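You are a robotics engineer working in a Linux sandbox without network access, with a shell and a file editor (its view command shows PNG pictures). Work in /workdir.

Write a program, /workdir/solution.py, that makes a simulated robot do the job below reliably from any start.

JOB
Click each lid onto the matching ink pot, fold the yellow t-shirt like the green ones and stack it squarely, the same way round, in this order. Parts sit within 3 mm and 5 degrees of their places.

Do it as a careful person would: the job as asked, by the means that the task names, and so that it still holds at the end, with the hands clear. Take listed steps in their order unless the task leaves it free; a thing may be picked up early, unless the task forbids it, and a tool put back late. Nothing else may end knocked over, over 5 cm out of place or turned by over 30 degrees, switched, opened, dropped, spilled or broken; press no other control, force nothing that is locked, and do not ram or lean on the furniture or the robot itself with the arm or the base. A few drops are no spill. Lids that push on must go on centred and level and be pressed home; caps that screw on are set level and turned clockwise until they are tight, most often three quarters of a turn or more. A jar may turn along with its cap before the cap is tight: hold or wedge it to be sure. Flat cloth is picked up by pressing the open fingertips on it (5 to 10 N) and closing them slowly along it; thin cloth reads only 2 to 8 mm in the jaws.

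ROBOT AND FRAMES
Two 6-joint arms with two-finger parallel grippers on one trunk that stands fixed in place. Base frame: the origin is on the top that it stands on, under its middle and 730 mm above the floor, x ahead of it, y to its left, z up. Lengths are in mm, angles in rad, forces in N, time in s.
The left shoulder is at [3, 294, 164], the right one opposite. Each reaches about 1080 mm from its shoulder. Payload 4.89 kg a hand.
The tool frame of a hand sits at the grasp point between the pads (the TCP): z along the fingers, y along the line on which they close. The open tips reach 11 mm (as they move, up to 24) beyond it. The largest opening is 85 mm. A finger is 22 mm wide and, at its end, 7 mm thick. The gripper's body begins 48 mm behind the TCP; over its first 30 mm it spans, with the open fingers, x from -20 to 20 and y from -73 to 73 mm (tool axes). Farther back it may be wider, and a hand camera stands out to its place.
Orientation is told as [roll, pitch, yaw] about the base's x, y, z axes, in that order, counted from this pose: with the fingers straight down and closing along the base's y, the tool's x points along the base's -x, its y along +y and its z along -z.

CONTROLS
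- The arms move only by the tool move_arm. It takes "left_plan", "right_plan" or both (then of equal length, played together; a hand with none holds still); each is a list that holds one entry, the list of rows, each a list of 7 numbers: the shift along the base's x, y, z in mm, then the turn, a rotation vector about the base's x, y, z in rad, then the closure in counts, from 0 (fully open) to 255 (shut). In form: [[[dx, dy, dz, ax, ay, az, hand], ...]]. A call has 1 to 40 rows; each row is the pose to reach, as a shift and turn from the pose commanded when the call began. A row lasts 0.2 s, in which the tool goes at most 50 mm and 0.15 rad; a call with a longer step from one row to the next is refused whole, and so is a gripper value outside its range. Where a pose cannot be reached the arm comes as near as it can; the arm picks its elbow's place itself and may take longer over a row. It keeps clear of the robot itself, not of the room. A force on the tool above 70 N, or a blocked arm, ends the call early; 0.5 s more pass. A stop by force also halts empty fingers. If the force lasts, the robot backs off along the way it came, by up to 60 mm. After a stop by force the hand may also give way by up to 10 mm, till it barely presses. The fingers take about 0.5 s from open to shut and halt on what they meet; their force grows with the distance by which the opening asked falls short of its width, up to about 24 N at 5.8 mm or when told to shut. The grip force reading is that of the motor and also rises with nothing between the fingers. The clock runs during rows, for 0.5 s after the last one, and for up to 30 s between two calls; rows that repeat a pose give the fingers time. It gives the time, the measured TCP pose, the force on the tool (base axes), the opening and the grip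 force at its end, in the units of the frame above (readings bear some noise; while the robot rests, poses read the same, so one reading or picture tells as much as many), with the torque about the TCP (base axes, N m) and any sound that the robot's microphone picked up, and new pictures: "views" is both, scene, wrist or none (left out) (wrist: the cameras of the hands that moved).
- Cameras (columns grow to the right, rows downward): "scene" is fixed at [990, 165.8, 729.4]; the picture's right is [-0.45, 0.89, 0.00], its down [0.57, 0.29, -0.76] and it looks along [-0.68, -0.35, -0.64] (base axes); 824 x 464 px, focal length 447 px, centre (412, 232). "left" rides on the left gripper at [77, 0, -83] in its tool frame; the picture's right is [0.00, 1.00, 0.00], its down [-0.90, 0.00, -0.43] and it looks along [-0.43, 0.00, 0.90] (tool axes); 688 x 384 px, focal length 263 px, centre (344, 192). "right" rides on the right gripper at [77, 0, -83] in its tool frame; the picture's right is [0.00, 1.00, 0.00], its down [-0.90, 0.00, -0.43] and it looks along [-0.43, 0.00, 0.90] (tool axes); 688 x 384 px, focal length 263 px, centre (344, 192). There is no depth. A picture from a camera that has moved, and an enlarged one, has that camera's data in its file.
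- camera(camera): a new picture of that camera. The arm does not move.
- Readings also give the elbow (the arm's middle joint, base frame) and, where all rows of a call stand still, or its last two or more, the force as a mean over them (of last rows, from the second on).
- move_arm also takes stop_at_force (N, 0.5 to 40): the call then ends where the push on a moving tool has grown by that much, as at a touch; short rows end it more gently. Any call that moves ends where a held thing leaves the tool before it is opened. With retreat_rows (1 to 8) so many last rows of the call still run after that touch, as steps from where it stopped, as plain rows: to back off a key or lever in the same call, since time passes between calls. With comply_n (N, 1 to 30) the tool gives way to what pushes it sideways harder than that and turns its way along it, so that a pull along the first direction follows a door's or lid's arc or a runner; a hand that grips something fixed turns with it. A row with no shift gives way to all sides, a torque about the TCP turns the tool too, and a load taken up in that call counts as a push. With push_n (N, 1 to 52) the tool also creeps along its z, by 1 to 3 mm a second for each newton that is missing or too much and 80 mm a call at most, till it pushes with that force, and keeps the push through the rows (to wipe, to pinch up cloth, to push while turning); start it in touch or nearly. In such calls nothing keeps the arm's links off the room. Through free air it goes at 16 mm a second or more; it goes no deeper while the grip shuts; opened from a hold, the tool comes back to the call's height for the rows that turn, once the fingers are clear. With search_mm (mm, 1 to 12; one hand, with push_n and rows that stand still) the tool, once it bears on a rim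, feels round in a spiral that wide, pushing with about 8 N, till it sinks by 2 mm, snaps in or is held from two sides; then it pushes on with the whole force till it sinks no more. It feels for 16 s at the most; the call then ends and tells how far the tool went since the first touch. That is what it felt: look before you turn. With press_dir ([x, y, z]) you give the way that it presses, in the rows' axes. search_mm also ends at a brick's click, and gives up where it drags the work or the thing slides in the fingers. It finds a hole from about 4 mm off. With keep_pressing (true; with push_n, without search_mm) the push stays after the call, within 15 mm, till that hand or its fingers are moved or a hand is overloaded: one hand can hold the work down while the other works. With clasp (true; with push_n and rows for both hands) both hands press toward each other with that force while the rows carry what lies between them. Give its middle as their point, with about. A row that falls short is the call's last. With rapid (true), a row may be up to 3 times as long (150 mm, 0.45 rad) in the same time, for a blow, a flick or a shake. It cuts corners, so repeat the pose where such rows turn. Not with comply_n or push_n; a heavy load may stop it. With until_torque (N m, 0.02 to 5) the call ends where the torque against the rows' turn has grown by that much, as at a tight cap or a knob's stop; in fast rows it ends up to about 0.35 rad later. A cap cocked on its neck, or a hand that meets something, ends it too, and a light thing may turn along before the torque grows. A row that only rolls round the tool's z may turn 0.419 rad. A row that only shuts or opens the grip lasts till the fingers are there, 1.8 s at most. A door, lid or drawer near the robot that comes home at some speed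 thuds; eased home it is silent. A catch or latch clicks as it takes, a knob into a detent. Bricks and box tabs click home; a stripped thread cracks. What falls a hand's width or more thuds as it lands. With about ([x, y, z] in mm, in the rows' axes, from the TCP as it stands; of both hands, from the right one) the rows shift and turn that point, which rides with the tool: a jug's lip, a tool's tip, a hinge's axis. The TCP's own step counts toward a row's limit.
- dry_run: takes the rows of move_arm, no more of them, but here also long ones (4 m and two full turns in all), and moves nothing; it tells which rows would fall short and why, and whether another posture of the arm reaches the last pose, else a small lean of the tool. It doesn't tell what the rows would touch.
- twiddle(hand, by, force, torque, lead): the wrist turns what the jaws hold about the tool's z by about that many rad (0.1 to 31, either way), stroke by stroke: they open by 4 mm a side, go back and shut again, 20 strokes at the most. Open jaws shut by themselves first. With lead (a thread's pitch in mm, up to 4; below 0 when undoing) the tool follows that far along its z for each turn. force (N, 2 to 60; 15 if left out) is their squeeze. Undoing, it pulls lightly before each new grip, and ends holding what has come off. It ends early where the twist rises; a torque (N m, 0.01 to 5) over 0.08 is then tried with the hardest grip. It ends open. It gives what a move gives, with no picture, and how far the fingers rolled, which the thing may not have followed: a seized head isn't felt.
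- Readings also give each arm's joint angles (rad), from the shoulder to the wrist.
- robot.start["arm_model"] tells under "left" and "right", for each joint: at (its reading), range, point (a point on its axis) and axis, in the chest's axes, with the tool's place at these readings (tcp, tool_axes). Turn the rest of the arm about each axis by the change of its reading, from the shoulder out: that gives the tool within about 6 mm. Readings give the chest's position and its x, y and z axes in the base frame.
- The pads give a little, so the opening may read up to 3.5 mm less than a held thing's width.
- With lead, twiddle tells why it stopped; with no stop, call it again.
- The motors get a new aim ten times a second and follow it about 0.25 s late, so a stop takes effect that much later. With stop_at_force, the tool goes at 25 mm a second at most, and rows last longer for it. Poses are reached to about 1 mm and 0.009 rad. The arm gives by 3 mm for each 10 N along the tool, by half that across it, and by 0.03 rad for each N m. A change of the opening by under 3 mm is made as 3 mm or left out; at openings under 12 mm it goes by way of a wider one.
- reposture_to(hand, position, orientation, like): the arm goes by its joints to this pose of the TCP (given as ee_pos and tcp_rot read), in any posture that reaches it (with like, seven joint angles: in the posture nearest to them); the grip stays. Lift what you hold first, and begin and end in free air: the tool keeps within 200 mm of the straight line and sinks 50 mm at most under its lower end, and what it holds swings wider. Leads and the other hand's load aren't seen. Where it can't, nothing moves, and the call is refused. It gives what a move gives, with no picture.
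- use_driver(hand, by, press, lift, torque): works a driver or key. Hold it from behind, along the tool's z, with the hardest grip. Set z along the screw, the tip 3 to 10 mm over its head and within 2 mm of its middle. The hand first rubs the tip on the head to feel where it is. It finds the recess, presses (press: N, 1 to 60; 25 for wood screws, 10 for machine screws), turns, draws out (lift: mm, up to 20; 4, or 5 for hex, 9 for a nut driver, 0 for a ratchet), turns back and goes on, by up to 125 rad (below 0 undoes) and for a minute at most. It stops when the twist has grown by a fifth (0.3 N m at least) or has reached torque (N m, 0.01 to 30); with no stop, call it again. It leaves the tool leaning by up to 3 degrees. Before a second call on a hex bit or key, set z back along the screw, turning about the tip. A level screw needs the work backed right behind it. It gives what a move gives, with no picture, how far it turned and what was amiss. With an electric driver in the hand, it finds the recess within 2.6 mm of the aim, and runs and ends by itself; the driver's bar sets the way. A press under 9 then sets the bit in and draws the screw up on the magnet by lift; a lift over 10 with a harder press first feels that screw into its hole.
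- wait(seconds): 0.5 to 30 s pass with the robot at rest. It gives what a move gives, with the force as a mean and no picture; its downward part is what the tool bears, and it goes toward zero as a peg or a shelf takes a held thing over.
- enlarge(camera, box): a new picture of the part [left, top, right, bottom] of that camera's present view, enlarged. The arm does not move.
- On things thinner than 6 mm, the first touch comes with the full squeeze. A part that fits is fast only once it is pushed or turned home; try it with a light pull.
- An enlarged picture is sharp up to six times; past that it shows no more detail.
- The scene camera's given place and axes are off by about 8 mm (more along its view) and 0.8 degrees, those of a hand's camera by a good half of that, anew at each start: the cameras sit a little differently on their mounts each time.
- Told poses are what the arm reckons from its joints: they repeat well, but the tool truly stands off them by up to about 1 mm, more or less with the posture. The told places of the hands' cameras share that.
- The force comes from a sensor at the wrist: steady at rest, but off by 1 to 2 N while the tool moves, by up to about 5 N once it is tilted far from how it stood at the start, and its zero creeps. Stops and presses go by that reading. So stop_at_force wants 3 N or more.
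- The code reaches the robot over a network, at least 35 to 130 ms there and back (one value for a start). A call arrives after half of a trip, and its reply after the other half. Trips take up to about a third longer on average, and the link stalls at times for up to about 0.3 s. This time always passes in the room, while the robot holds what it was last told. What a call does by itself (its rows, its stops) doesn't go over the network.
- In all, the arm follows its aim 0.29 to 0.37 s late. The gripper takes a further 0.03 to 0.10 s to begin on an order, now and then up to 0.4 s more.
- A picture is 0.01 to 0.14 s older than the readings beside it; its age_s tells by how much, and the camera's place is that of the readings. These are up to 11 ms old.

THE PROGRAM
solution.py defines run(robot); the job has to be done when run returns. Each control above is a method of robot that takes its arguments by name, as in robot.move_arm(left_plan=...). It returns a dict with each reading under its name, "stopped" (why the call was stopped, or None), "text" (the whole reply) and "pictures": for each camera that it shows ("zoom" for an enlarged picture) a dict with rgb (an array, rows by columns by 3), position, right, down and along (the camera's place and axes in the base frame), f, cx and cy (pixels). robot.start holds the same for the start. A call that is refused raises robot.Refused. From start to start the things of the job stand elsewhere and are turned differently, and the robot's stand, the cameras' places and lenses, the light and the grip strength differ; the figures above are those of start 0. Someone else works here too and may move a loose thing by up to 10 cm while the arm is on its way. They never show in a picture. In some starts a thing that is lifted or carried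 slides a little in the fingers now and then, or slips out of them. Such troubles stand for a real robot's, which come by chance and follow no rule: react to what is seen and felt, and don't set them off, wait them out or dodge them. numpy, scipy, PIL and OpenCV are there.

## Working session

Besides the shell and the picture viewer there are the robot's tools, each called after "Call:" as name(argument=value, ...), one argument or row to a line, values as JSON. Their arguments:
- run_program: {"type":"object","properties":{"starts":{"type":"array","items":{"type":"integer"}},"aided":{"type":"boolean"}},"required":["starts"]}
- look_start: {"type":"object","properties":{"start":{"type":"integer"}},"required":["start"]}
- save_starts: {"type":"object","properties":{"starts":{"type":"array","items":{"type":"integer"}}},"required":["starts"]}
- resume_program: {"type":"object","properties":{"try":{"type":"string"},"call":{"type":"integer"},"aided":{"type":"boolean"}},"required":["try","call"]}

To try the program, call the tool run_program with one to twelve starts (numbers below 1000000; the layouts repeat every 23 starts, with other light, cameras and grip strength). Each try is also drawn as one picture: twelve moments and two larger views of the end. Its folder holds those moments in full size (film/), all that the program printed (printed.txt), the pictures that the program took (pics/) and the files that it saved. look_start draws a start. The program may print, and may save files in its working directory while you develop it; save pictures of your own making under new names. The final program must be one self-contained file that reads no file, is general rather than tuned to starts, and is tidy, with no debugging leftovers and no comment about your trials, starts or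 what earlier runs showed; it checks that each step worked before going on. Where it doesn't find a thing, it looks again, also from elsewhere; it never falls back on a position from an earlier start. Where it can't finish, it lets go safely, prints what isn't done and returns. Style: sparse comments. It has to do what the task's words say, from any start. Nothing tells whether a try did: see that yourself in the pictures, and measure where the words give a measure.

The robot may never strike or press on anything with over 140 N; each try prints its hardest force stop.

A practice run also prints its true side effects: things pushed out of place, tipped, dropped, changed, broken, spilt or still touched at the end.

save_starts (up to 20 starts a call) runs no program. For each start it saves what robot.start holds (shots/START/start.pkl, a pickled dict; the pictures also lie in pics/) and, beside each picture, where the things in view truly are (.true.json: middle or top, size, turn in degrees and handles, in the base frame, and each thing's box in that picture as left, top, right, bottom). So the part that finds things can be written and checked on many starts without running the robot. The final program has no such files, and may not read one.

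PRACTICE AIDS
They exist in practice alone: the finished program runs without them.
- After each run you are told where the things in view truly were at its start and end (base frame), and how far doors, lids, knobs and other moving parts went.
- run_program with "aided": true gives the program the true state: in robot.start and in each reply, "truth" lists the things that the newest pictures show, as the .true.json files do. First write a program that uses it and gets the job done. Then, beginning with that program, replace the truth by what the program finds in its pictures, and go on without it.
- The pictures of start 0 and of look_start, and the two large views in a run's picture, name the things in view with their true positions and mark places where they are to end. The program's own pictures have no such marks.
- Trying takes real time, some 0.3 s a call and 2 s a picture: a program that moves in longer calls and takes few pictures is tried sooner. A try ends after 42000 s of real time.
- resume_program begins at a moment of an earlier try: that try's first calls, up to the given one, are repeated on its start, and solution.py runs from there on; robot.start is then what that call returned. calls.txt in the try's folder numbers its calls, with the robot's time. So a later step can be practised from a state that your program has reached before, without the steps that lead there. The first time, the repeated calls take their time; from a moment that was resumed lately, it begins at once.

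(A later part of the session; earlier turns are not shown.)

```bash
cd /workdir && cat src/dev.py; cat tmp/pc2.py; cat tmp/mk.py
```

```text
import time, pickle, os
T0 = time.time()
LOG = open('log.txt', 'w')
def say(*a):
    print('[%.0f]' % (time.time() - T0), *a, file=LOG, flush=True)
def keep(name, pic, extra=None):
    pickle.dump((pic, extra), open(name + '.pkl', 'wb'))
def snap(name, pic):
    return
    cv2.imwrite(name + '.png', pic['rgb'][..., ::-1])
def truth(reply, name):
    return [x for x in reply.get('truth') or [] if name in x['name']]
def start_no():
    return int(os.getcwd().split('start')[-1].split('_')[0])
def odd(r):
    return [l[:150] for l in r['text'].split('\n') if not any(k in l for k in ('_ee_pos', '_rot', '_force', '_torque', '_width', 'joint angles', 'joints allow', 'elbow:', 'chest', 'time_s', 'mean force'))]
np.set_printoptions(precision=1, suppress=True, linewidth=200)
def _truth(self, name):
    r = self.robot.camera(camera='scene') if self.robot.start.get('truth') else {}
    t = truth(r, name)
    return t[0] if t else None
def _err(self, colour, top, normal):
    t = _truth(self, colour + ' pot lid')
    return t and (top - 5.5 * normal - t['centre'], t['tilt'])
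def _perr(self, k, rim):
    t = _truth(self, 'ink pot strip')
    return t and (rim - t['centre'] - 52 * (k - 2) * level(np.radians(t['yaw'] - 90)), t['tilt'])
Arms.err, Arms.perr = _err, _perr
def snap2(name, pic):
    cv2.imwrite(name + '.png', pic['rgb'][..., ::-1])
def ytruth(A, tag=''):
    r = A.robot.camera(camera='scene')
    snap2('s_' + tag, r['pictures']['scene'])
    t = truth(r, 'yellow')
    if t:
        t = t[0]
        say('truth', tag, 't=%.0f' % A.last['time_s'], {k: v for k, v in t.items() if k in ('own_corners', 'lies_open', 'neck', 'top_z', 'size', 'yaw')})
        return t
def look(A, tag, spot, distance=570, hands=HANDS, z=5.0, radius=230):
    hand = A.view(at(spot, 0), distance, hands, radius=radius)
    r = A.robot.camera(camera=hand)
    pic = corrected(r['pictures'][hand], A.mount[hand])
    pic['robot'] = robot_pixels(A, hand, pic)
    t = truth(r, 'yellow')
    keep('v_' + tag, pic, t)
    say('look', tag, hand, 't=%.0f' % A.last['time_s'], t and {k: v for k, v in t[0].items() if k in ('own_corners', 'lies_open', 'neck', 'top_z')})
    return find_shirt(pic, spot, z=z), t and t[0]
def peek(A, tag, spot, half=260):
    pic = A.robot.camera(camera='scene')['pictures']['scene']
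    pic = corrected(pic, np.zeros(8)); spot = np.array(spot, float)
    size = np.clip(pic['f'] * half / ((spot - pic['position']) @ pic['along']), 40, 230) * np.array([824 / 464, 1])
    m = np.clip(project(pic, spot), size, [824, 464] - size)
    snap2('z_' + tag, A.robot.enlarge(camera='scene', box=[int(v) for v in (*(m - size), *(m + size))])['pictures']['zoom'])
from pc import *
import time
R=[];t0=time.time()
for n,pic,l in cases():
    c=on_plane(pic,[344,150],42.); c=l.neck+np.clip(c-l.neck,-150,150)
    fit,lie=find_pile(pic,c)
    e=[fit,*l.local(lie.neck),np.degrees(wrap(lie.angle-l.angle))]; R.append(e)
    if fit<0.75 or abs(e[1])>5 or abs(e[2])>6 or abs(e[3])>3: print(n,np.round(e,2))
R=np.array(R); print(len(R),(time.time()-t0)/len(R)); print(np.percentile(R[R[:,0]>.7],[0,10,50,90,100],axis=0))
from pl import *
import lib, time
from types import SimpleNamespace as NS
np.set_printoptions(precision=0,suppress=True,linewidth=200)
T0=time.time(); 
lib.odd=lambda r:''
lib.RELAY=True; lib.collar_of=lambda s,l:l.neck
for k in 'devpeek devtruth devpile'.split(): setattr(lib,k,lambda *a:0)
lib.devpair=lambda s,p,a:p
ST=[0]
def say(*a):
    ST[0]=a[0]=='moves' or ST[0] and a[0]!='goals'
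    if a[0]=='ready': print('%.1f'%a[1],end=' ',flush=True)
    elif a[0]=='pinch' and ST[0]: print([a[1][h][0][1:].tolist() for h in HANDS],end=' ')
    elif a[0]=='span': print('span',round(a[1]),end=' ')
    elif a[0]=='draw': print('draw',round(a[1]),end=' ')
    elif a[0]=='moves': print(a[0],*[np.round(x,1) if np.ndim(x)==0 else np.array(x)[:,:2].ravel() for x in a[1:] if x is not None],end=' ')
    elif a[0]=='goals': print(' '.join('%s@%s/%d'%x for x in a[1][:4]))
lib.say=say
_mv=Mock.move_arm
Mock.move_arm=lambda s,stop_at_force=None,**k:_mv(s,**k)
Mock.dry_run=lambda s,**k:{'text':''}
def patch(poly):
    grid=plan_grid(poly.mean(0),(400,400),CELL,0); m=np.zeros(grid.shape[:2],np.uint8)
    cv2.fillPoly(m,[np.round((poly[:,:2]-grid[0,0,:2])/CELL)[:,::-1].astype(np.int32)],1)
    return Patch(m>0,grid,np.full(m.shape+(3,),200,np.uint8),m>-1)
def sym(lie,pts): pts=np.array(pts,float); pts=np.vstack([pts,pts[::-1]*[-1,1]]); return lie.spot(*pts.T)
def setup(s):
    l=L[s]; A=Arms(Mock(s)); c,a=l['strip']; S=Shirt(A,[c+52*k*level(a) for k in range(-2,3)])
    p=lib.Pile.__new__(lib.Pile); p.lie=Lie(*l['pile']); p.width,p.length,p.top,p.cut=179,215,42.,0
    S.table=T=Table(l['mat'],S.pots); T.width,T.length=440,550; T.front=250; T.pile=p
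    S.look_pile=lambda *a:p; S.home=p.lie.neck
    return A,S,T
if __name__=='__main__':
  for s in eval(sys.argv[1]):
    A,S,T=setup(s); ax=T.axes; t0=time.time()
    print('==',s,ax.neck[:2],end=' ')
    try:
        S.choose_goals(); print('  t%.0f'%(time.time()-t0),end=' ')
        oc=np.array(L[s]['oc']); heap=at(L[s]['heap'],0)
        e=unit(at(oc[3]-oc[2],0)); tip=heap+100*e
        print('fetch',end=' '); S.fetch(NS(middle=heap),tip,e); goal=S.fetched
        b=goal+300*unit(heap-120*e-goal); picks=[goal,b]
        def lookT(*a,**k):
            end=np.mean(S.held,0); ang=heading(S.held[0]-S.held[1])+np.pi/2; B=-30
            S.Tl=Lie(end-B*level(ang),ang); print('T',S.Tl.neck[:2],end=' ')
            return patch(sym(S.Tl,[(0,0), (235, B), (235, B+45), (160, B+75), (160, 250), (0, 250)]))
        S.look=lookT
        print('cuffs',end=' '); S.by_cuffs(picks,heading(goal-b)-np.pi/2,447)
        hem=(A.pos('left')+A.pos('right'))/2-25*S.Tl.down
        lie=Lie(hem-435*S.Tl.down,S.Tl.angle); print('lie',lie.neck[:2],np.degrees(wrap(lie.angle-ax.angle)).round(),end=' ')
        NK=[*NECK[:4],*SHAPE[1:]]; body=Body(patch(sym(lie,NK)))
        if S.flatten(body,0): lie=Lie((A.pos('left')+A.pos('right'))/2+(45-45)*lie.down+20*lie.down,lie.angle); print('->',lie.neck[:2],end=' ')
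        body=Body(patch(sym(lie,NK))); strip=sym(lie,[(0,4),(44,-8),(96,15),(96,435)])
        half=np.vstack([sym(lie,[(0,4),*SHAPE])[:7],strip[4:]]); bd=[(0,4),(44,-8),(96,15),(96,222)]
        seq=[half,strip,sym(lie,bd)]; off=[25,0]
        S.look=lambda *a,**k: patch(seq.pop(0) if seq else sym(Lie(T.pile.lie.spot(off.pop(0),-107),T.pile.lie.angle),bd))
        print('sides',end=' '); sh=S.fold_sides(body); print('half',end=' '); S.fold_half(sh,lie); print('mis',S.stack(lie),end=' '); S.return_pile(False)
    except Exception as e: print('FAIL',repr(e)[:80],end=' ')
    print('t%.0f sim%.0f'%(time.time()-t0,A.last['time_s']))
```

```bash
cd /workdir && cat tmp/pc.py; cat src/c_lids.py
```

```text
from grid import *
np.set_printoptions(precision=2,suppress=True,linewidth=200)
def cases():
    for f in sorted(glob.glob('../runs/03*_start*/p_*.pkl')):
        pic,t=pickle.load(open(f,'rb'))
        t=[x for x in t or [] if x['centre'][2]>20]
        if t: yield f.split('/')[2][1:].replace('_start','.')+f[-7:-4],pic,Lie(t[0]['centre'],np.radians(t[0]['yaw']-90))
if __name__=='__main__':
  rows=[];seenst=set()
  for n,pic,l in cases():
    grid,rgb,(r,g,b),seen=from_above(pic,l.neck,200,42.)
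    a,d=l.local(grid); inn=(abs(a)<80)&(abs(d)<90)&seen; ring=((abs(a)>105)|(abs(d)>125))&(abs(a)<140)&(abs(d)<150)&seen
    u=cv2.medianBlur(r-b,3); v=cv2.medianBlur(g-(r+b)/2,3); own=np.median(u[inn])
    wood=ring&(u>own); mat=ring&(u<own)
    if wood.sum()<200 or mat.sum()<200: continue
    rows.append([own,*(np.percentile(u[inn],[3,97])-own),np.percentile(u[wood],15)-own,np.percentile(u[mat],85)-own,np.median(v[inn]),np.median(v[wood]),np.median(v[mat]),np.median((g-r)[inn])])
  print(len(rows),'own lo hi wood mat | v: pile wood mat | g-r'); print(np.percentile(rows,[0,5,50,95,100],axis=0))


# ---------------------------------------------------------------- closing the pots

TIP_HOLDING, TIP_SHUT = 23.4, 24.3
PITCHES = (0.0, 0.25, 0.5, 0.75)
STUDY = ((0.1, 0, 0), (0.45, -2.1, -1.2), (0.45, 0, 0), (0.45, 2.1, 1.2), (0.5, 3.1, 0), (0.3, 1, -0.6), (0.3, -1, 2), (0.2, 2, -2))
SURVEY = ((430, 130), (200, 200), (660, 100), (400, -150), (400, 400), (150, 50))


def lid_grasp(top, normal, yaw, pitch):
    """The pose that holds a lid by its sides; a leaning hand takes it with the pads' lower corners."""
    r = tip_to(normal) @ tool(yaw, pitch)
    inset = 8 * min(1, pitch / 0.6)
    return top + normal * (-8.5 + (11 - inset) * np.sin(pitch)) - TIP_HOLDING * r[:, 2] + inset * r[:, 0], r


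def hover(p, r):
    return p - 80 * r[:, 2] - 8 * r[:, 0]


class Pots:
    def __init__(self, arms):
        self.arms = arms
        self.pots, self.lids, self.was, self.order, self.closed = {}, {}, {}, [], set()
        self.normal, self.looks = Z, 0

    def along(self):
        return unit(self.pots[self.order[-1]] - self.pots[self.order[0]])

    def off_strip(self, p):
        d = (p - self.pots[self.order[2]])[..., :2]
        along = unit(self.along()[:2])
        return norm(d - np.clip(dot(d, along), -110, 110)[..., None] * along)

    def note_lids(self, rounds):
        for _, colour, centre, _, quality in sorted(rounds, key=lambda f: (f[0] == "lid", f[4])):
            if quality > 0.7 and colour not in self.closed and 25 < self.off_strip(centre) < 450:
                if colour not in self.lids or norm((self.lids[colour][0] - centre)[:2]) > 8:
                    self.lids[colour] = at(centre, HEIGHT["lid"]), Z

    def study(self, hand, middle, along):
        """Looks at the strip from several sides, which also tells the error of the hand's camera."""
        slots = middle + PITCH * np.arange(-4, 5)[:, None] * along
        spin = heading(middle - BASES[hand])
        votes, row, seen, rounds, views = np.zeros((9, 5)), slice(2, 7), [], [], 0
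        for slant, side, extra in STUDY:
            if views >= 4 and np.all(votes[row].max(1) > 1.4):
                break
            if not self.arms.view(slots[row][2], 300, (hand,), slant, spin + side, spin + extra):
                continue
            pic = self.arms.picture(hand)
            found = [f for f in find_rounds(pic, middle, (300, 300)) if f[4] > 0.7]
            pots = [(norm(slots - f[2]).argmin(), f) for f in found if f[0] == "pot" and norm(slots - f[2]).min() < 20]
            for k, f in pots:
                votes[k, list(HUES).index(f[1])] += f[4]
            seen += [(f[:2], pic, f[2]) for f in found]
            rounds += found
            views += len(pots) >= 2
            row = max((slice(k, k + 5) for k in (2, 1, 3, 0, 4)), key=lambda part: votes[part].max(0).sum())
        places, ranks = slots[row], linear_sum_assignment(-votes[row])
        if views < 3 or np.any(votes[row][ranks] == 0):
            return False
        self.order = [list(HUES)[k] for k in ranks[1]]
        self.pots = dict(zip(self.order, places))
        self.note_lids(rounds)
        known = {"pot": self.pots, "lid": {colour: lid[0] for colour, lid in self.lids.items()}}
        seen = [s for s in seen if s[0][1] in known[s[0][0]] and norm(s[2] - known[s[0][0]][s[0][1]]) < 20]
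        error, true = calibrate(seen, self.order)
        self.arms.mount[hand] = self.arms.mount[hand] + error
        keys = [key for key, _, _ in seen]
        sure = [k for k, colour in enumerate(self.order) if keys.count(("pot", colour)) > 1]
        if len(sure) < 3:
            return False
        step, first = np.polyfit(sure, [true["pot", self.order[k]] for k in sure], 1)
        self.pots = {colour: first + k * step for k, colour in enumerate(self.order)}
        self.lids.update({colour: (at(p, 14), Z) for (kind, colour), p in true.items() if kind == "lid" and keys.count((kind, colour)) > 1})
        say('study', hand, views, len(seen), error[:3], error[6:] * 100, first, step, len(self.lids))  # dev
        return True

    def survey(self):
        for spot in SURVEY * 2:
            hand = self.arms.view(at(spot, 20), 480)
            strip = hand and find_strip(find_rounds(self.arms.picture(hand), spot, (450, 450)))
            if strip and self.study("left", *strip[:2]):
                self.study("right", self.pots[self.order[2]], self.along())
                return
        raise Unfinished("the ink pots were not found")

    def follow_strip(self, hands):
        """Finds the strip again, with or without lids on it."""
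        for distance, slant, side in ((330, 0.2, 0), (330, 0.45, 2), (450, 0.45, -2)):
            middle = self.pots[self.order[2]]
            hand = self.arms.view(middle, distance, hands, slant, side)
            if not hand:
                continue
            pic = self.arms.picture(hand)
            rounds = [(self.order.index(f[1]), on_plane(pic, project(pic, f[2]), middle[2] + 2 * (f[0] == "lid")))
                      for f in find_rounds(pic, middle, (280, 280)) if (f[0] == "lid") == (f[1] in self.closed)]
            lines = [(p - i * (q - p) / (j - i), (q - p) / (j - i)) for i, p in rounds for j, q in rounds
                     if i < j and abs(norm(q - p) / (j - i) - PITCH) < 3]
            support = [len({k for k, p in rounds if norm(first + k * step - p) < 5}) for first, step in lines]
            if support and max(support) >= 3:
                first, step = lines[int(np.argmax(support))]
                self.pots = {colour: at(first + k * step, middle[2]) for k, colour in enumerate(self.order)}
                return

    def measure_lid(self, hand, colour, guess, heights=()):
        """Measures a lid near a guess in a close picture, and notes it if it is there."""
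        pic = self.arms.close_up(hand, guess, 34 + 8 * len(heights))
        guesses = [guess] + [on_plane(pic, project(pic, guess), z) for z in heights]
        top, normal, merit = max((fit_lid(pic, g, np.eye(3), np.array([8, 8, 5, 0.4, 0.4])) for g in guesses), key=lambda f: f[2])
        face = sample(pic["rgb"], project(pic, top + np.array([4.0, 8, 12, 16])[:, None, None] * (RING @ tip_to(normal).T)))
        tints = {c: np.percentile(tint(face, c), 80) for c in HUES if c != "black"}
        shown = max(tints, key=tints.get) if max(tints.values()) > 0.2 else "black"
        say('lid', colour, shown, hand, top, round(np.degrees(np.arccos(normal[2])), 1), round(merit, 2), 'err', self.arms.err(colour, top, normal))  # dev
        snap('lid_%s_%d' % (colour, self.arms.last['time_s']), pic)  # dev
        if merit < 0.47 or shown not in (colour, "black"):
            return False
        self.lids[colour] = top, normal if normal[2] < np.cos(0.12) else Z
        return True

    def spot_lid(self, hand, colour, spot, span):
        """Looks for a lid in all that a hand's camera sees."""
        pic = self.arms.picture(hand)
        rounds = find_rounds(pic, spot, (span, span))
        self.note_lids([f for f in rounds if f[1] != colour and f[0] == "lid" and f[4] > 0.8])
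        guesses = [on_plane(pic, project(pic, f[2]), 13) for f in sorted(rounds, key=lambda f: -f[4])
                   if f[1] == colour and (f[0] == "lid" or self.off_strip(f[2]) > 25)]
        return any(self.measure_lid(hand, colour, guess, (28, 43)) for guess in guesses[:2])

    def search_lid(self, colour, near):
        """Looks for a lid where it was last, round the strip and then all over the table."""
        middle = self.pots[self.order[2]]
        around = [(middle + 170 * level(heading(self.along()) + a), 330) for a in (1.3, -1.3, 0, 3.1, 2.2, -2.2)]
        spots = [(near, 260), (near, 330)] + around + [(spot, 430) for spot in SURVEY]
        for spot, distance in spots:
            self.looks += 1
            hand = self.arms.view(at(spot, 10), distance, HANDS, 0.3, 2.4 * self.looks)
            if hand and self.spot_lid(hand, colour, spot, distance):
                return True
        return False

    def finger_room(self, colour, p, r):
        corners = np.array([p + r @ [x, s * y, z] for x in (-11, 0, 11) for s in (-1, 1) for y, z in ((26, 21), (34, 21), (40, 0))])
        others = [norm((corners - top)[:, :2]).min() - 18 for c, (top, _) in self.lids.items() if c != colour]
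        return min(self.off_strip(corners).min() - 20, 5 * corners[:, 2].min(), *others)

    def set_downs(self, hand, top, normal, pitch, yaws):
        """The best way to bring a held lid to a place: its cost, the yaw and the other arm's parking."""
        poses = [lid_grasp(top, normal, yaw, pitch) for yaw, _ in yaws]
        cost, parking = self.arms.rate(hand, np.array([[hover(p, r), p] for p, r in poses]), np.array([[r] for _, r in poses]))
        cost = cost + [extra for _, extra in yaws]
        return cost.min(), yaws[cost.argmin()][0], parking[cost.argmin()]

    def pot_yaws(self):
        return [(heading(self.along()) + flip + off, 2 * off ** 2) for flip in (0, np.pi) for off in (0, -0.3, 0.3, -0.6, 0.6)]

    def choose_grasp(self, colour, top, normal):
        """Hand, yaw, pitch and parking for a lid, and whether it has to be passed on to the other hand."""
        yaws = np.arange(24) * np.pi / 12
        choices = []
        for hand in HANDS:
            for pitch in PITCHES:
                poses = [lid_grasp(top, normal, yaw, pitch) for yaw in yaws]
                cost, parking = self.arms.rate(hand, np.array([[hover(p, r), p] for p, r in poses]),
                                               np.array([[r] for _, r in poses]))
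                spare = np.array([self.finger_room(colour, p, r) for p, r in poses])
                cost = cost + (np.maximum(8 - spare, 0) / 5) ** 2 + 3 * pitch + 0.5 * (hand == "right")
                cost += 40 * (np.cos(yaws) * normal[1] - np.sin(yaws) * normal[0]) ** 2
                cost += 0.15 * np.abs(wrap(yaws - heading(self.along()), np.pi))
                k = cost.argmin()
                if np.isfinite(cost[k]):
                    direct = self.set_downs(hand, self.pots[colour] + 3 * Z, Z, pitch, self.pot_yaws())[0]
                    choices.append((cost[k] + min(direct, 8), hand, yaws[k], pitch, parking[k], direct > 8))
        return min(choices)[1:] if choices else None

    def holding(self, hand):
        return 31 < self.arms.width(hand) < 41

    def approach(self, colour):
        """Brings a hand over a lid and measures it from there; gives the grasp."""
        arms = self.arms
        for _ in range(5):
            if colour not in self.lids and not self.search_lid(colour, self.was.get(colour, self.pots[colour])):
                raise Unfinished(f"the {colour} lid was not found")
            top, normal = self.lids.pop(colour)
            self.was[colour] = top
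            choice = self.choose_grasp(colour, top, normal)
            if not choice:
                continue
            hand, yaw, pitch, parking, _ = choice
            p, r = lid_grasp(top, normal, yaw, pitch)
            if not arms.enter(hand, hover(p, r), r, parking, counts(52)):
                continue
            if self.measure_lid(hand, colour, top) or self.spot_lid(hand, colour, top, 200):
                if norm(self.lids[colour][0] - top) < 9 and self.lids[colour][1] @ normal > np.cos(0.1):
                    return choice
        return None

    def pick(self, colour, hand, yaw, pitch):
        """Takes a lid; gives its top and its normal in the tool's axes."""
        arms = self.arms
        top, normal = self.lids[colour]
        p, r = lid_grasp(top, normal, yaw, pitch)
        arms.go(hand, (p + 22 * normal, r))
        if arms.go(hand, (p, r), step=6, stop_at_force=6) or norm(arms.pos(hand) - p) < 5:
            arms.go(hand, (arms.aim[hand][0] + bool(arms.last["stopped"]) * 2 * Z, r), (None, r, 255))
        arms.go(hand, (p + 25 * normal, r), (hover(p, r), r), step=25)
        say('picked', hand, np.degrees([yaw, pitch]), arms.width(hand), odd(arms.last))  # dev
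        if not self.holding(hand):
            arms.go(hand, (hover(p, r), r, counts(52)))
            return None
        del self.lids[colour]
        return r.T @ (top - p), r.T @ normal

    def set_aside(self, colour, hand, pitch, held, facing):
        """Puts a held lid down on the table, where both hands reach it."""
        arms = self.arms
        middle = self.pots[self.order[2]]
        spots = [at(middle + d * level(heading([450, -150] - middle[:2]) + a), 12) for d in (130, 180) for a in (0, 0.5, -0.5)]
        spot = max(spots, key=lambda s: min([70, self.off_strip(s)] + [norm(s - lid[0]) for lid in self.lids.values()]))
        _, yaw, parking = self.set_downs(hand, spot, Z, pitch, [(a, 0) for a in np.arange(12) * np.pi / 6])
        p, r = lid_grasp(spot, Z, yaw, pitch)
        if arms.enter(hand, hover(p, r), r, parking):
            r = turn(np.cross(r @ facing, Z)) @ r
            p = spot - r @ held
            arms.go(hand, (p + 18 * Z, r))
            arms.go(hand, (p - 8 * Z, r), step=3, stop_at_force=3)
            arms.go(hand, (None, r, counts(52)), (hover(p, r), r))
        self.lids[colour] = spot, Z

    def line_up(self, colour, hand, held, facing):
        """Measures the pot's rim and the held lid in one picture; gives the lid's place in the hand, or None."""
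        arms = self.arms
        tcp, axes = arms.pose(hand)
        pic = arms.close_up(hand, 0.4 * self.pots[colour] + 0.6 * (tcp + axes @ held), 54)
        frame = np.stack([np.cross(axes[:, 1], axes @ facing), axes[:, 1], axes @ facing], 1)
        top, up, merit = fit_lid(pic, tcp + axes @ held, frame, np.array([9, 2.5, 5, 0.4, 0.08]), 0.01)
        rim, tilt, quality = fit_round([pic], "pot", colour, self.pots[colour], self.normal, (0.3, 2.0))
        say('seat', colour, 'rim', rim - self.pots[colour], round(np.degrees(np.arccos(tilt[2])), 1), round(quality, 2), 'lid', axes.T @ (top - tcp) - held, np.degrees(axes.T @ up - facing)[:2], round(merit, 2), 'err', arms.err(colour, top, up), arms.perr(self.order.index(colour), rim))  # dev
        snap('seat_%s_%d' % (colour, arms.last['time_s']), pic)  # dev
        if quality < 0.6 or abs(rim[2] - self.pots[colour][2]) > 8:
            self.follow_strip((hand,))
            return None
        shift = at(rim - self.pots[colour], 0)
        self.pots = {c: place + shift for c, place in self.pots.items()}
        self.pots[colour], self.normal = rim, tilt if tilt[2] < np.cos(0.05) else Z
        return (axes.T @ (top - tcp), axes.T @ up) if merit > 0.45 else (held, facing)

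    def lower(self, hand, p, r, held):
        """Lowers a held lid toward its seated pose; on the rim it rocks a little, and then tries beside it."""
        arms, normal = self.arms, self.normal
        rim = 6.8
        arms.go(hand, (p + 20 * normal, r))
        for shift in ((0, 0), (0, 2), (0, -2), (2, 0), (-2, 0)):
            aim = p + np.cross(normal, np.cross(r @ [*shift, 0], normal))
            arms.go(hand, *[(aim + (rim + 5) * normal, r)] * 3)
            aim = aim - np.cross(normal, np.cross(arms.pos(hand) - aim, normal)).clip(-1.5, 1.5)
            arms.go(hand, (aim + (rim + 4) * normal, r), (aim - 8 * normal, r), step=2, stop_at_force=3.5)
            height = (arms.pos(hand) - p) @ normal
            say('touch', shift, round(height, 1), odd(arms.last)[1:])  # dev
            if not arms.last["stopped"] or not self.holding(hand) or height > 12:
                break
            rim = max(rim, height)
            if height > rim - 4.8:
                mouth = r @ held - 10 * normal
                rocks = [turn(0.07 * (k < 14) * tip_to(normal) @ level(k * np.pi / 4)) for k in range(16)]
                arms.follow({hand: [(arms.aim[hand][0] + mouth - rock @ mouth, rock @ r, 255) for rock in rocks]},
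                            push_n=6, press_dir=(-normal).tolist())
                height = (arms.pos(hand) - p) @ normal
                say('rocked', round(height, 1), odd(arms.last))  # dev
            if arms.heard("snap") or height < rim - 4 and self.holding(hand):
                return True
            arms.go(hand, (arms.pos(hand) + (rim + 5 - height) * normal, r))
        arms.go(hand, (p + 35 * normal, r))
        return False

    def seat(self, colour, hand, pitch, held, facing):
        """Sets a held lid on its pot, and lets go only if it has sunk over the neck; gives its top."""
        arms = self.arms
        arms.sounds.clear()
        for attempt in range(3):
            yaws = self.pot_yaws()
            _, yaw, parking = self.set_downs(hand, self.pots[colour] + 3 * Z, self.normal, pitch, yaws[attempt // 2::1 + attempt // 2])
            p, r = lid_grasp(self.pots[colour] + 3 * Z, self.normal, yaw, pitch)
            arms.enter(hand, hover(p, r), r, parking)
            if not self.holding(hand):
                return None
            place = self.line_up(colour, hand, held, facing)
            if place is None:
                continue
            held, facing = place
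            r = tip_to(self.normal) @ tool(yaw, pitch)
            skew = np.cross(r @ facing, self.normal)
            if norm(skew) > 0.35:
                break
            r = turn(r[:, 1] * (skew @ r[:, 1]) * (norm(skew) > 0.04)) @ r
            if self.lower(hand, self.pots[colour] + 3 * self.normal - r @ held, r, held):
                top = arms.pos(hand) + arms.rot(hand) @ held
                arms.go(hand, (None, None, counts(48)), (None, None), (arms.aim[hand][0] + 30 * self.normal,))
                return top
        if self.holding(hand):
            self.set_aside(colour, hand, pitch, held, facing)
        return None

    def press(self, top, hands):
        """Presses a seated lid with the shut fingertips till it clicks."""
        arms, normal = self.arms, self.normal
        shapes = [(yaw, pitch) for pitch in (0.0, 0.15, 0.3, 0.5) for yaw in np.arange(24) * np.pi / 12]
        r = np.array([tip_to(normal) @ tool(*shape) for shape in shapes])
        pitches = np.array(shapes)[:, 1]
        p = top - TIP_SHUT * r[..., 2] + 11 * (pitches > 0)[:, None] * r[..., 0]
        choices = []
        for rank, hand in enumerate(hands):
            cost, parking = arms.rate(hand, np.stack([p + 25 * normal, p], 1), r[:, None])
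            cost = cost + 4 * pitches + (pitches > 0) + rank
            choices.append((cost.min(), hand, cost.argmin(), parking[cost.argmin()]))
        _, hand, k, parking = min(choices)
        p, r = p[k], r[k]
        if hand != hands[0] or parking or norm(arms.pos(hand) - p) > 60 or norm(rotvec(r @ arms.rot(hand).T)) > 0.6:
            arms.go(hands[0], (arms.pos(hands[0]) + 50 * Z,))
            if not arms.enter(hand, p + 60 * normal, r, parking, 255):
                return False
        arms.go(hand, (p + 20 * normal, r, 255), (p + 7 * normal, r))
        arms.go(hand, (p - 8 * normal, r), step=2, stop_at_force=4)
        for push in (28, 42, 52, 60, 66) if arms.last["stopped"] else ():
            if push <= 52:
                arms.follow({hand: [(*arms.aim[hand], 255)] * 6}, push_n=push, press_dir=(-normal).tolist())
            else:
                deeper = arms.aim[hand][0] - 0.3 * (push - arms.force(hand) @ normal) * normal
                arms.go(hand, *[(deeper, r)] * 3, step=1)
            say('press', hand, np.degrees(pitches[k]), push, arms.pos(hand) - p, arms.force(hand), odd(arms.last))  # dev
            if arms.heard("snap"):
                break
        arms.go(hand, (p + 5 * normal, r), (p + 70 * normal, r), step=25)
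        return arms.heard("snap")

    def close(self, colour):
        for _ in range(7):
            grasp = self.approach(colour)
            if not grasp:
                continue
            hand, yaw, pitch, _, relay = grasp
            held = self.pick(colour, hand, yaw, pitch)
            if held and relay:
                self.set_aside(colour, hand, pitch, *held)
            top = self.seat(colour, hand, pitch, *held) if held and not relay else None
            if top is not None:
                self.closed.add(colour)
                if self.press(top, (hand, OTHER[hand])):
                    return
                self.follow_strip(HANDS)
                if self.press(self.pots[colour] + 3 * Z, (hand, OTHER[hand])):
                    return
                break
        raise Unfinished(f"the {colour} lid has not clicked on")
```

```bash
cd /workdir && cat src/b_ink.py; cat lsum.py; ls runs | tail -14
```

```text
# ---------------------------------------------------------------- seeing lids and pots

HUES = {"red": (3, 13), "green": (121, 24), "blue": (225, 22), "purple": (277, 26), "black": None}
# a lid is told by its top face, a pot by the inner edge of its rim
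RADIUS, HEIGHT = {"lid": 18.0, "pot": 13.8}, {"lid": 15.5, "pot": 35.0}
PITCH = 52.0
LID_EDGES = np.array([[17.95, 0.3], [18.0, 10.3]])
RING = np.array([level(a) for a in np.arange(60) * np.pi / 30])


def hsv(rgb):
    return np.moveaxis(cv2.cvtColor(rgb.astype(np.float32) / 255, cv2.COLOR_RGB2HSV), -1, 0)


def tint(rgb, colour):
    """How strongly each pixel has an ink's colour."""
    hue, saturation, value = hsv(rgb)
    if colour == "black":
        dark = np.log((np.percentile(value, 92) + 0.03) / (value + 0.03))
        return np.clip(0.55 * dark, 0, 1) * np.clip((0.62 - saturation) / 0.3, 0.2, 1)
    middle, width = HUES[colour]
    return saturation * np.exp(-(wrap(hue - middle, 360) / width) ** 2)


def sample(image, pixels):
    pixels = pixels.astype(np.float32)
    return cv2.remap(image, pixels[..., 0] - 0.5, pixels[..., 1] - 0.5, cv2.INTER_LINEAR, borderMode=cv2.BORDER_REPLICATE)


def inside(pic, pixels, border=0):
    return ((pixels > border) & (pixels < np.array(pic["rgb"].shape[1::-1]) - border)).all(-1)


def plan_grid(middle, half, step, z):
    x, y = (np.arange(middle[i] - half[i], middle[i] + half[i], step) for i in (0, 1))
    return np.stack([*np.meshgrid(x, y, indexing="ij"), np.full((len(x), len(y)), float(z))], -1)


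def circle(pic, radius, centre, normal):
    return project(pic, centre + np.asarray(radius)[..., None, None] * (RING @ tip_to(normal).T))


def fit_round(pics, kind, colour, centre, normal=Z, trust=(0.1, 2.0), use=True, reach=7.0):
    """Fits a lid's top or a pot's rim to edges in pictures; gives its centre, its normal and the share of edge found.

    trust weighs the first guess: its height by the mm and its tilt by the rad."""
    images = [tint(pic["rgb"], colour) if kind == "lid" else -0.4 * np.log(pic["rgb"].min(-1).astype(np.float32) + 25)
              for pic in pics]
    frame, radius, column = tip_to(normal), RADIUS[kind], np.arange(len(RING))
    x = np.zeros(5)

    def pose(x):
        return centre + x[:3], frame @ unit([x[3], x[4], 1.0])

    def trace(pic, image, width):
        grow, step = np.linspace(-width, width, 41, retstep=True)
        pixels = circle(pic, radius + grow, *pose(x))
        span = (pixels[-1] - pixels[0]) / (2 * width)
        blur = max(0.3, 0.7 / norm(span).mean()) / step
        drop = -2.5 * blur * ndimage.gaussian_filter1d(sample(image, pixels), blur, axis=0, order=1, mode="nearest")
        if (kind, colour) == ("lid", "black"):
            drop = np.maximum(drop, -0.6 * drop)
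        best = np.clip((drop * np.exp(-(grow[:, None] / (1.3 * width)) ** 2)).argmax(0), 1, 39)
        before, peak, after = (drop[best + k, column] for k in (-1, 0, 1))
        shift = np.clip((before - after) / np.minimum(2 * (before + after - 2 * peak), -1e-6), -0.5, 0.5)
        edge = pixels[best, column] + step * shift[:, None] * span
        return edge, span, np.clip(peak / 0.08, 0, 1) * (inside(pic, edge, 2) & use)

    def misfit(x):
        return dot(np.array([circle(pic, radius, *pose(x)) for pic in pics]) - edges, spans) / dot(spans, spans)

    def cost(x):
        soft = 0.12 * width + 0.15 / norm(spans)
        off = misfit(x)
        return np.r_[(weights * np.sign(off) * soft * np.sqrt(np.log1p((off / soft) ** 2))).ravel(),
                     0.01 * x[:2], trust[0] * x[2], trust[1] * x[3:]]

    for width in (reach, reach / 2, 1.6):
        edges, spans, weights = map(np.array, zip(*[trace(pic, image, width) for pic, image in zip(pics, images)]))
        x = least_squares(cost, x, x_scale=[1, 1, 1, 0.05, 0.05], max_nfev=25).x
    found = (np.abs(misfit(x)) < 0.3 + 0.35 / norm(spans)) & (weights > 0.5)
    return (*pose(x), found.sum(1).min() / np.broadcast_to(use, len(RING)).sum())


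def edge_field(pic, scale):
    """The direction and strength of colour edges, as a tensor image; scale is in pixels to the mm."""
    image = cv2.GaussianBlur(np.log(pic["rgb"].astype(np.float32) + 14), None, max(0.7, 0.17 * scale))
    gy, gx = np.gradient(image, axis=(0, 1))
    field = np.stack([dot(gx, gx) - dot(gy, gy), 2 * dot(gx, gy)], -1) * scale ** 2
    return field / (np.sqrt(norm(field)) + 0.16)[..., None] / np.sqrt(norm(field) + 1e-9)[..., None]


def fit_lid(pic, top, frame, spread, trust=0.0, hidden=None):
    """Finds a lid by the edges of its top and its wall; gives the top's centre, its normal and how well it fits.

    The search spreads over three shifts and two tilts along the axes of frame, whose third is the lid's normal."""
    scale = pic["f"] / ((top - pic["position"]) @ pic["along"])
    field = edge_field(pic, scale)
    ring = RING[::2] + RING[1::2]

    def poses(x):
        up = unit(np.c_[x[:, 3:], np.ones(len(x))]) @ frame.T
        return top + x[:, :3] @ frame.T, up

    def merit(x, image):
        centre, up = (a[:, None, None] for a in poses(x))
        first = unit(np.cross(frame[:, 1], up))
        out = unit(ring[:, :1] * first + ring[:, 1:2] * np.cross(up, first))
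        points = centre + LID_EDGES[:, :1, None] * out - LID_EDGES[:, 1:, None] * up
        pixels = project(pic, points)
        seen = inside(pic, pixels, 2) & (True if hidden is None else ~hidden(points))
        seen[:, 1] &= dot(out, unit(pic["position"] - points))[:, 1] > 0.1
        u, v = np.moveaxis(unit(np.roll(pixels, 1, 2) - np.roll(pixels, -1, 2)), -1, 0)
        edges = sample(image, pixels.reshape(len(x), -1, 2)).reshape(pixels.shape)
        agree = np.maximum(edges[..., 0] * (v * v - u * u) - edges[..., 1] * 2 * u * v, 0)
        return (agree * seen).sum((1, 2)) / (seen.sum((1, 2)) + 6) - trust * dot(x / spread, x / spread)

    rng = np.random.default_rng(0)
    x = rng.uniform(-1, 1, (5000, 5)) * spread * np.where(rng.random((5000, 1)) < 0.3, [1, 1, 1, 0, 0], 1)
    for k, (blur, keep) in enumerate(((0.9, 60), (0.7, 40), (0.5, 30), (0.4, 20), (0.3, 10), (0.3, 10), (0.3, 10))):
        image = cv2.GaussianBlur(field, None, max(blur * scale, 0.5))
        best = x[np.argsort(-merit(x, image))[:keep]]
        step = np.minimum(spread, [1, 1, 2, 0.07, 0.07]) * 0.68 ** k
        x = np.vstack([best, np.repeat(best, 600 // keep, 0) + rng.normal(0, 1, (600, 5)) * step * rng.random((600, 1))])
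    x = best.mean(0, keepdims=True) if norm((best - best[0])[:, :3]).max() < 1.5 else best[:1]
    centre, up = poses(x)
    return centre[0], up[0], float(merit(x, image)[0] + trust * dot(x / spread, x / spread)[0])


def disc_filter(inner, outer):
    r = np.hypot(*np.mgrid[-outer:outer + 1, -outer:outer + 1])
    mask = ((r >= inner) & (r <= outer)).astype(np.float32)
    return mask / mask.sum()


def find_rounds(pic, middle, half, colours=HUES):
    """The lids and pots that a picture shows around a point, as (kind, colour, centre, normal, quality)."""
    grid = plan_grid(middle, half, 2.0, 24)
    pixels = project(pic, grid)
    valid = inside(pic, pixels, 3)
    found = []
    for colour in colours:
        image = sample(tint(pic["rgb"], colour), pixels)
        core, ring = (cv2.filter2D(image, -1, disc_filter(*r)) for r in ((0, 5), (11, 13)))
        spread = np.sqrt(np.maximum(cv2.filter2D(image ** 2, -1, disc_filter(0, 5)) - core ** 2, 0))
        score = (core - 1.3 * ring - spread) * valid
        peaks = np.argwhere((score == ndimage.maximum_filter(score, 15)) & (score > 0.07))
        for i, j in sorted(peaks, key=lambda ij: -score[tuple(ij)])[:4]:
            fits = [(*fit_round([pic], kind, colour, on_plane(pic, pixels[i, j], z), trust=(0.3, 5.0)), kind)
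                    for kind, z in HEIGHT.items()]
            fits = [f for f in fits if abs(f[0][2] - HEIGHT[f[3]]) < 16 and f[2] > 0.6]
            if fits:
                centre, normal, quality, kind = max(fits, key=lambda f: f[2])
                found.append((kind, colour, on_plane(pic, project(pic, centre), HEIGHT[kind]), normal, quality))
    return found


def find_strip(rounds):
    """The row of five pots among round things: its middle, its direction, and the things in its five places."""
    best, most = None, 0
    for a in rounds:
        for b in rounds:
            span = norm((b[2] - a[2])[:2])
            if a[0] != "pot" or not 1.5 < span / PITCH < 4.5 or abs(span / round(span / PITCH) - PITCH) > 3.5:
                continue
            step = at(b[2] - a[2], 0) / round(span / PITCH)
            for shift in range(5 - round(span / PITCH)):
                row = [max((f for f in rounds if norm((f[2] - a[2] - (k - shift) * step)[:2]) < 8),
                           key=lambda f: f[4], default=None) for k in range(5)]
                filled = [f for f in row if f]
                merit = sum(f[4] * (1 if f[0] == "pot" else 0.5) for f in filled)
                if len({f[1] for f in filled}) == len(filled) >= 3 and merit > most:
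                    best, most = (a[2] + (2 - shift) * step, unit(step), row), merit
    return best


def calibrate(sightings, order):
    """The error of a hand's camera, and true places, from (key, picture, rough place) in several views."""
    keys = sorted({key for key, _, _ in sightings})
    first = np.array([next(p for key, _, p in sightings if key == k) for k in keys])
    pixels = [project(pic, p) for _, pic, p in sightings]
    pots = [(order.index(colour), i) for i, (kind, colour) in enumerate(keys) if kind == "pot"]

    def cost(x):
        places = first + x[8:].reshape(-1, 3)
        off = [(project(corrected(pic, x[:8]), places[keys.index(key)]) - seen) * 263 / pic["f"]
               for (key, pic, _), seen in zip(sightings, pixels)]
        spacing = [norm(places[i] - places[j]) - PITCH * (b - a) for a, i in pots for b, j in pots if a < b]
        return np.r_[np.ravel(off) / 0.25, np.array(spacing) / 0.5, x[:8] / [5, 5, 5, 0.01, 0.01, 0.01, 0.02, 0.04], x[8:] / 15]

    x = least_squares(cost, np.zeros(8 + first.size), loss="soft_l1", x_scale="jac", max_nfev=30).x
    return x[:8], dict(zip(keys, first + x[8:].reshape(-1, 3)))
import sys,glob,re
for d in sorted(glob.glob('runs/%s_start*'%sys.argv[1]),key=lambda d:int(d.split('start')[1])):
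    o=[]
    for l in open(d+'/log.txt'):
        w=l.split()
        if w[1]=='lid': o.append('L%s'%('' if float(re.findall(r'([\d.]+) err',l)[0])>=0.47 and w[2]==w[3] else '?'))
        elif w[1]=='picked': o.append(w[2][0]+('' if 31<float(re.findall(r'\] ([\d.-]+) \[',l)[0])<41 else '!miss'))
        elif w[1]=='seat': o.append('S'+w[2][:3]+('' if float(re.findall(r'([\d.]+) lid',l)[0])>=0.6 else '?'))
        elif w[1]=='touch': o.append('t'+re.findall(r'\) ([\d.-]+) ',l)[0])
        elif w[1]=='rocked': o.append('k'+w[2])
        elif w[1]=='press': o.append('P|' if 'snap' in l else 'p')
    print(d.split('start')[1],' '.join(o))
037_start98
037_start99
038_start115
038_start118
038_start119
038_start120
038_start123
038_start124
038_start127
038_start128
038_start130
038_start131
038_start135
038_start136
```

```bash
cd /workdir && python lsum.py 038; python lsum.py 037; grep -n "green" runs/038_start120/log.txt | cut -c1-260 | head; grep -n "press" runs/038_start120/log.txt | cut -c1-200 | head -30; ls runs/038_start120 | head -30; cat runs/038_start120/printed.txt
```

```text
115 L r Sbla t-0.4 P| L r Spur t-0.2 P| L L L r Sred t1.3 P| L r Sblu t-0.8 P| L r Sgre t-0.8 P|
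118 L L L r Sbla t-3.6 P| L L r Spur t1.0 P| L r Sred t2.3 k1.9 P| L r Sblu t6.9 k0.4 P| L r Sgre t6.0 k1.9 P|
92 L r Sbla t2.1 k1.7 P| L r Spur t1.9 P| L L L r!miss L? L L r Sred t1.8 P| L r Sblu t6.9 k1.4 P| L r Sgre t1.6 P|
93 L r Sbla t0.2 P| L r Spur t0.5 P| L r Sred t0.1 P| L r Sblu t0.2 P| L L r Sgre t-0.5 P|
94 L l Sbla t2.4 k1.7 P| L l Spur t1.9 P| L l Sred t2.1 k1.2 P| L l Sblu t1.9 P| L l Sgre t1.8 P|
95 L r Sbla t2.2 k-2.6 P| L r Spur t-0.0 P| L r Sred t1.4 P| L r Sblu t0.7 P| L r Sgre t4.4 k-2.1 P|
96 L l Sbla t2.1 k1.1 P| L l Spur t1.0 P| L l Sred t1.5 P| L L l Sblu t1.7 P| L l!miss L? L L l Sgre t0.9 P|
98 L r Sbla t1.2 P| L r Spur t1.3 P| L r Sred t0.7 P| L L l Sblu t2.7 k1.8 P| L l Sgre t3.1 k2.6 P|
99 L l Sbla t1.8 P| L l Spur t2.1 k2.0 P| L l Sred t1.3 P| L l Sblu t0.7 P| L l Sgre t0.7 P|
101 L r Sbla t-0.4 P| L r Spur t0.4 P| L r Sred t-0.4 P| L L l Sblu t0.3 P| L l Sgre t-0.5 P|
102 L r!miss L r Sbla t5.8 k-1.6 P| L r Spur t-0.6 P| L r Sred t-0.5 P| L r Sblu t-0.4 P| L r Sgre t-1.0 P|
103 L r Sbla t1.3 P| L r Spur t1.1 P| L r Sred t0.8 P| L r Sblu t6.6 k0.3 P| L L L L L r Sgre t0.4 P|
110 L l Sgre t1.4 P| L l Sblu t0.8 P| L l Sred t1.1 P| L l Spur t2.5 k2.1 P| L l Sbla t1.8 P|
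112 L L L r Sbla t3.6 k-2.2 P| L r Spur t4.5 k-2.3 P| L r Sred t-2.3 P| L r Sblu t4.0 k-2.9 P| L r Sgre t0.9 P|
47:[382] lid green green left [115.8 164.9  17.6] 1.5 0.66 err (array([-0.3, -0. ,  1.1]), 0)
49:[396] seat green rim [0.1 1.2 0.9] 3.0 1.0 lid [-1.5 -0.7  0.2] [-0.  -2.1] 0.58 err (array([ 0.4, -0.4,  1. ]), 0) (array([ 1.3, -0.6, 11.8]), 4)
67:<run_path>.Unfinished: the green lid has not clicked on
84:    raise Unfinished("the pile of green shirts was not found")
85:<run_path>.Unfinished: the pile of green shirts was not found
7:[154] press right 0.0 28 [-1.4  0.4 -2.3] [ -5.8 -10.   25.8] ['heard: snap']
35:[275] press right 0.0 28 [ 0.1  1.4 -1.1] [ 1.1 -5.2 26.2] ['heard: snap']
41:[330] press left 0.0 28 [ 0.7 -0.4 -3.1] [-3.9  4.9 28.3] ['heard: snap']
46:[374] press left 0.0 28 [-0.9  0.2 -3.5] [-5.9  2.3 28.4] ['heard: snap']
51:[413] press left 0.0 28 [ 0.7  1.2 -3.8] [-4.5  6.  27.5] []
52:[416] press left 0.0 42 [ 1.7  0.7 -4. ] [-5.1  7.1 41.5] []
53:[419] press left 0.0 52 [ 2.2  0.3 -4.1] [-5.6  7.1 52.3] []
54:[422] press left 0.0 60 [ 2.3 -0.2 -4. ] [-6.6  7.8 57.4] []
55:[425] press left 0.0 66 [ 2.8 -0.5 -4.1] [-6.6  5.1 62.2] []
56:[451] press left 0.0 28 [-2.1  1.5 -4.6] [-4.8  4.1 26.7] []
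57:[454] press left 0.0 42 [-1.   1.6 -5.2] [-6.   6.5 40.5] []
58:[457] press left 0.0 52 [ 0.1  0.9 -5.3] [-8.3  5.5 53.4] []
59:[460] press left 0.0 60 [ 0.7  0.6 -5.6] [-7.1  4.9 55.6] []
60:[463] press left 0.0 66 [ 1.2  0.3 -5.7] [-5.6  4.7 63.1] []
calls.txt
film
film.png
log.txt
p_01.pkl
p_02.pkl
p_03.pkl
p_04.pkl
pics
printed.txt
solution.py
Not done: the green lid has not clicked on; the pile of green shirts was not foundTraceback (most recent call last):
  File "/workdir/lsum.py", line 6, in <module>
    if w[1]=='lid': o.append('L%s'%('' if float(re.findall(r'([\d.]+) err',l)[0])>=0.47 and w[2]==w[3] else '?'))
       ~^^^
IndexError: list index out of range
```

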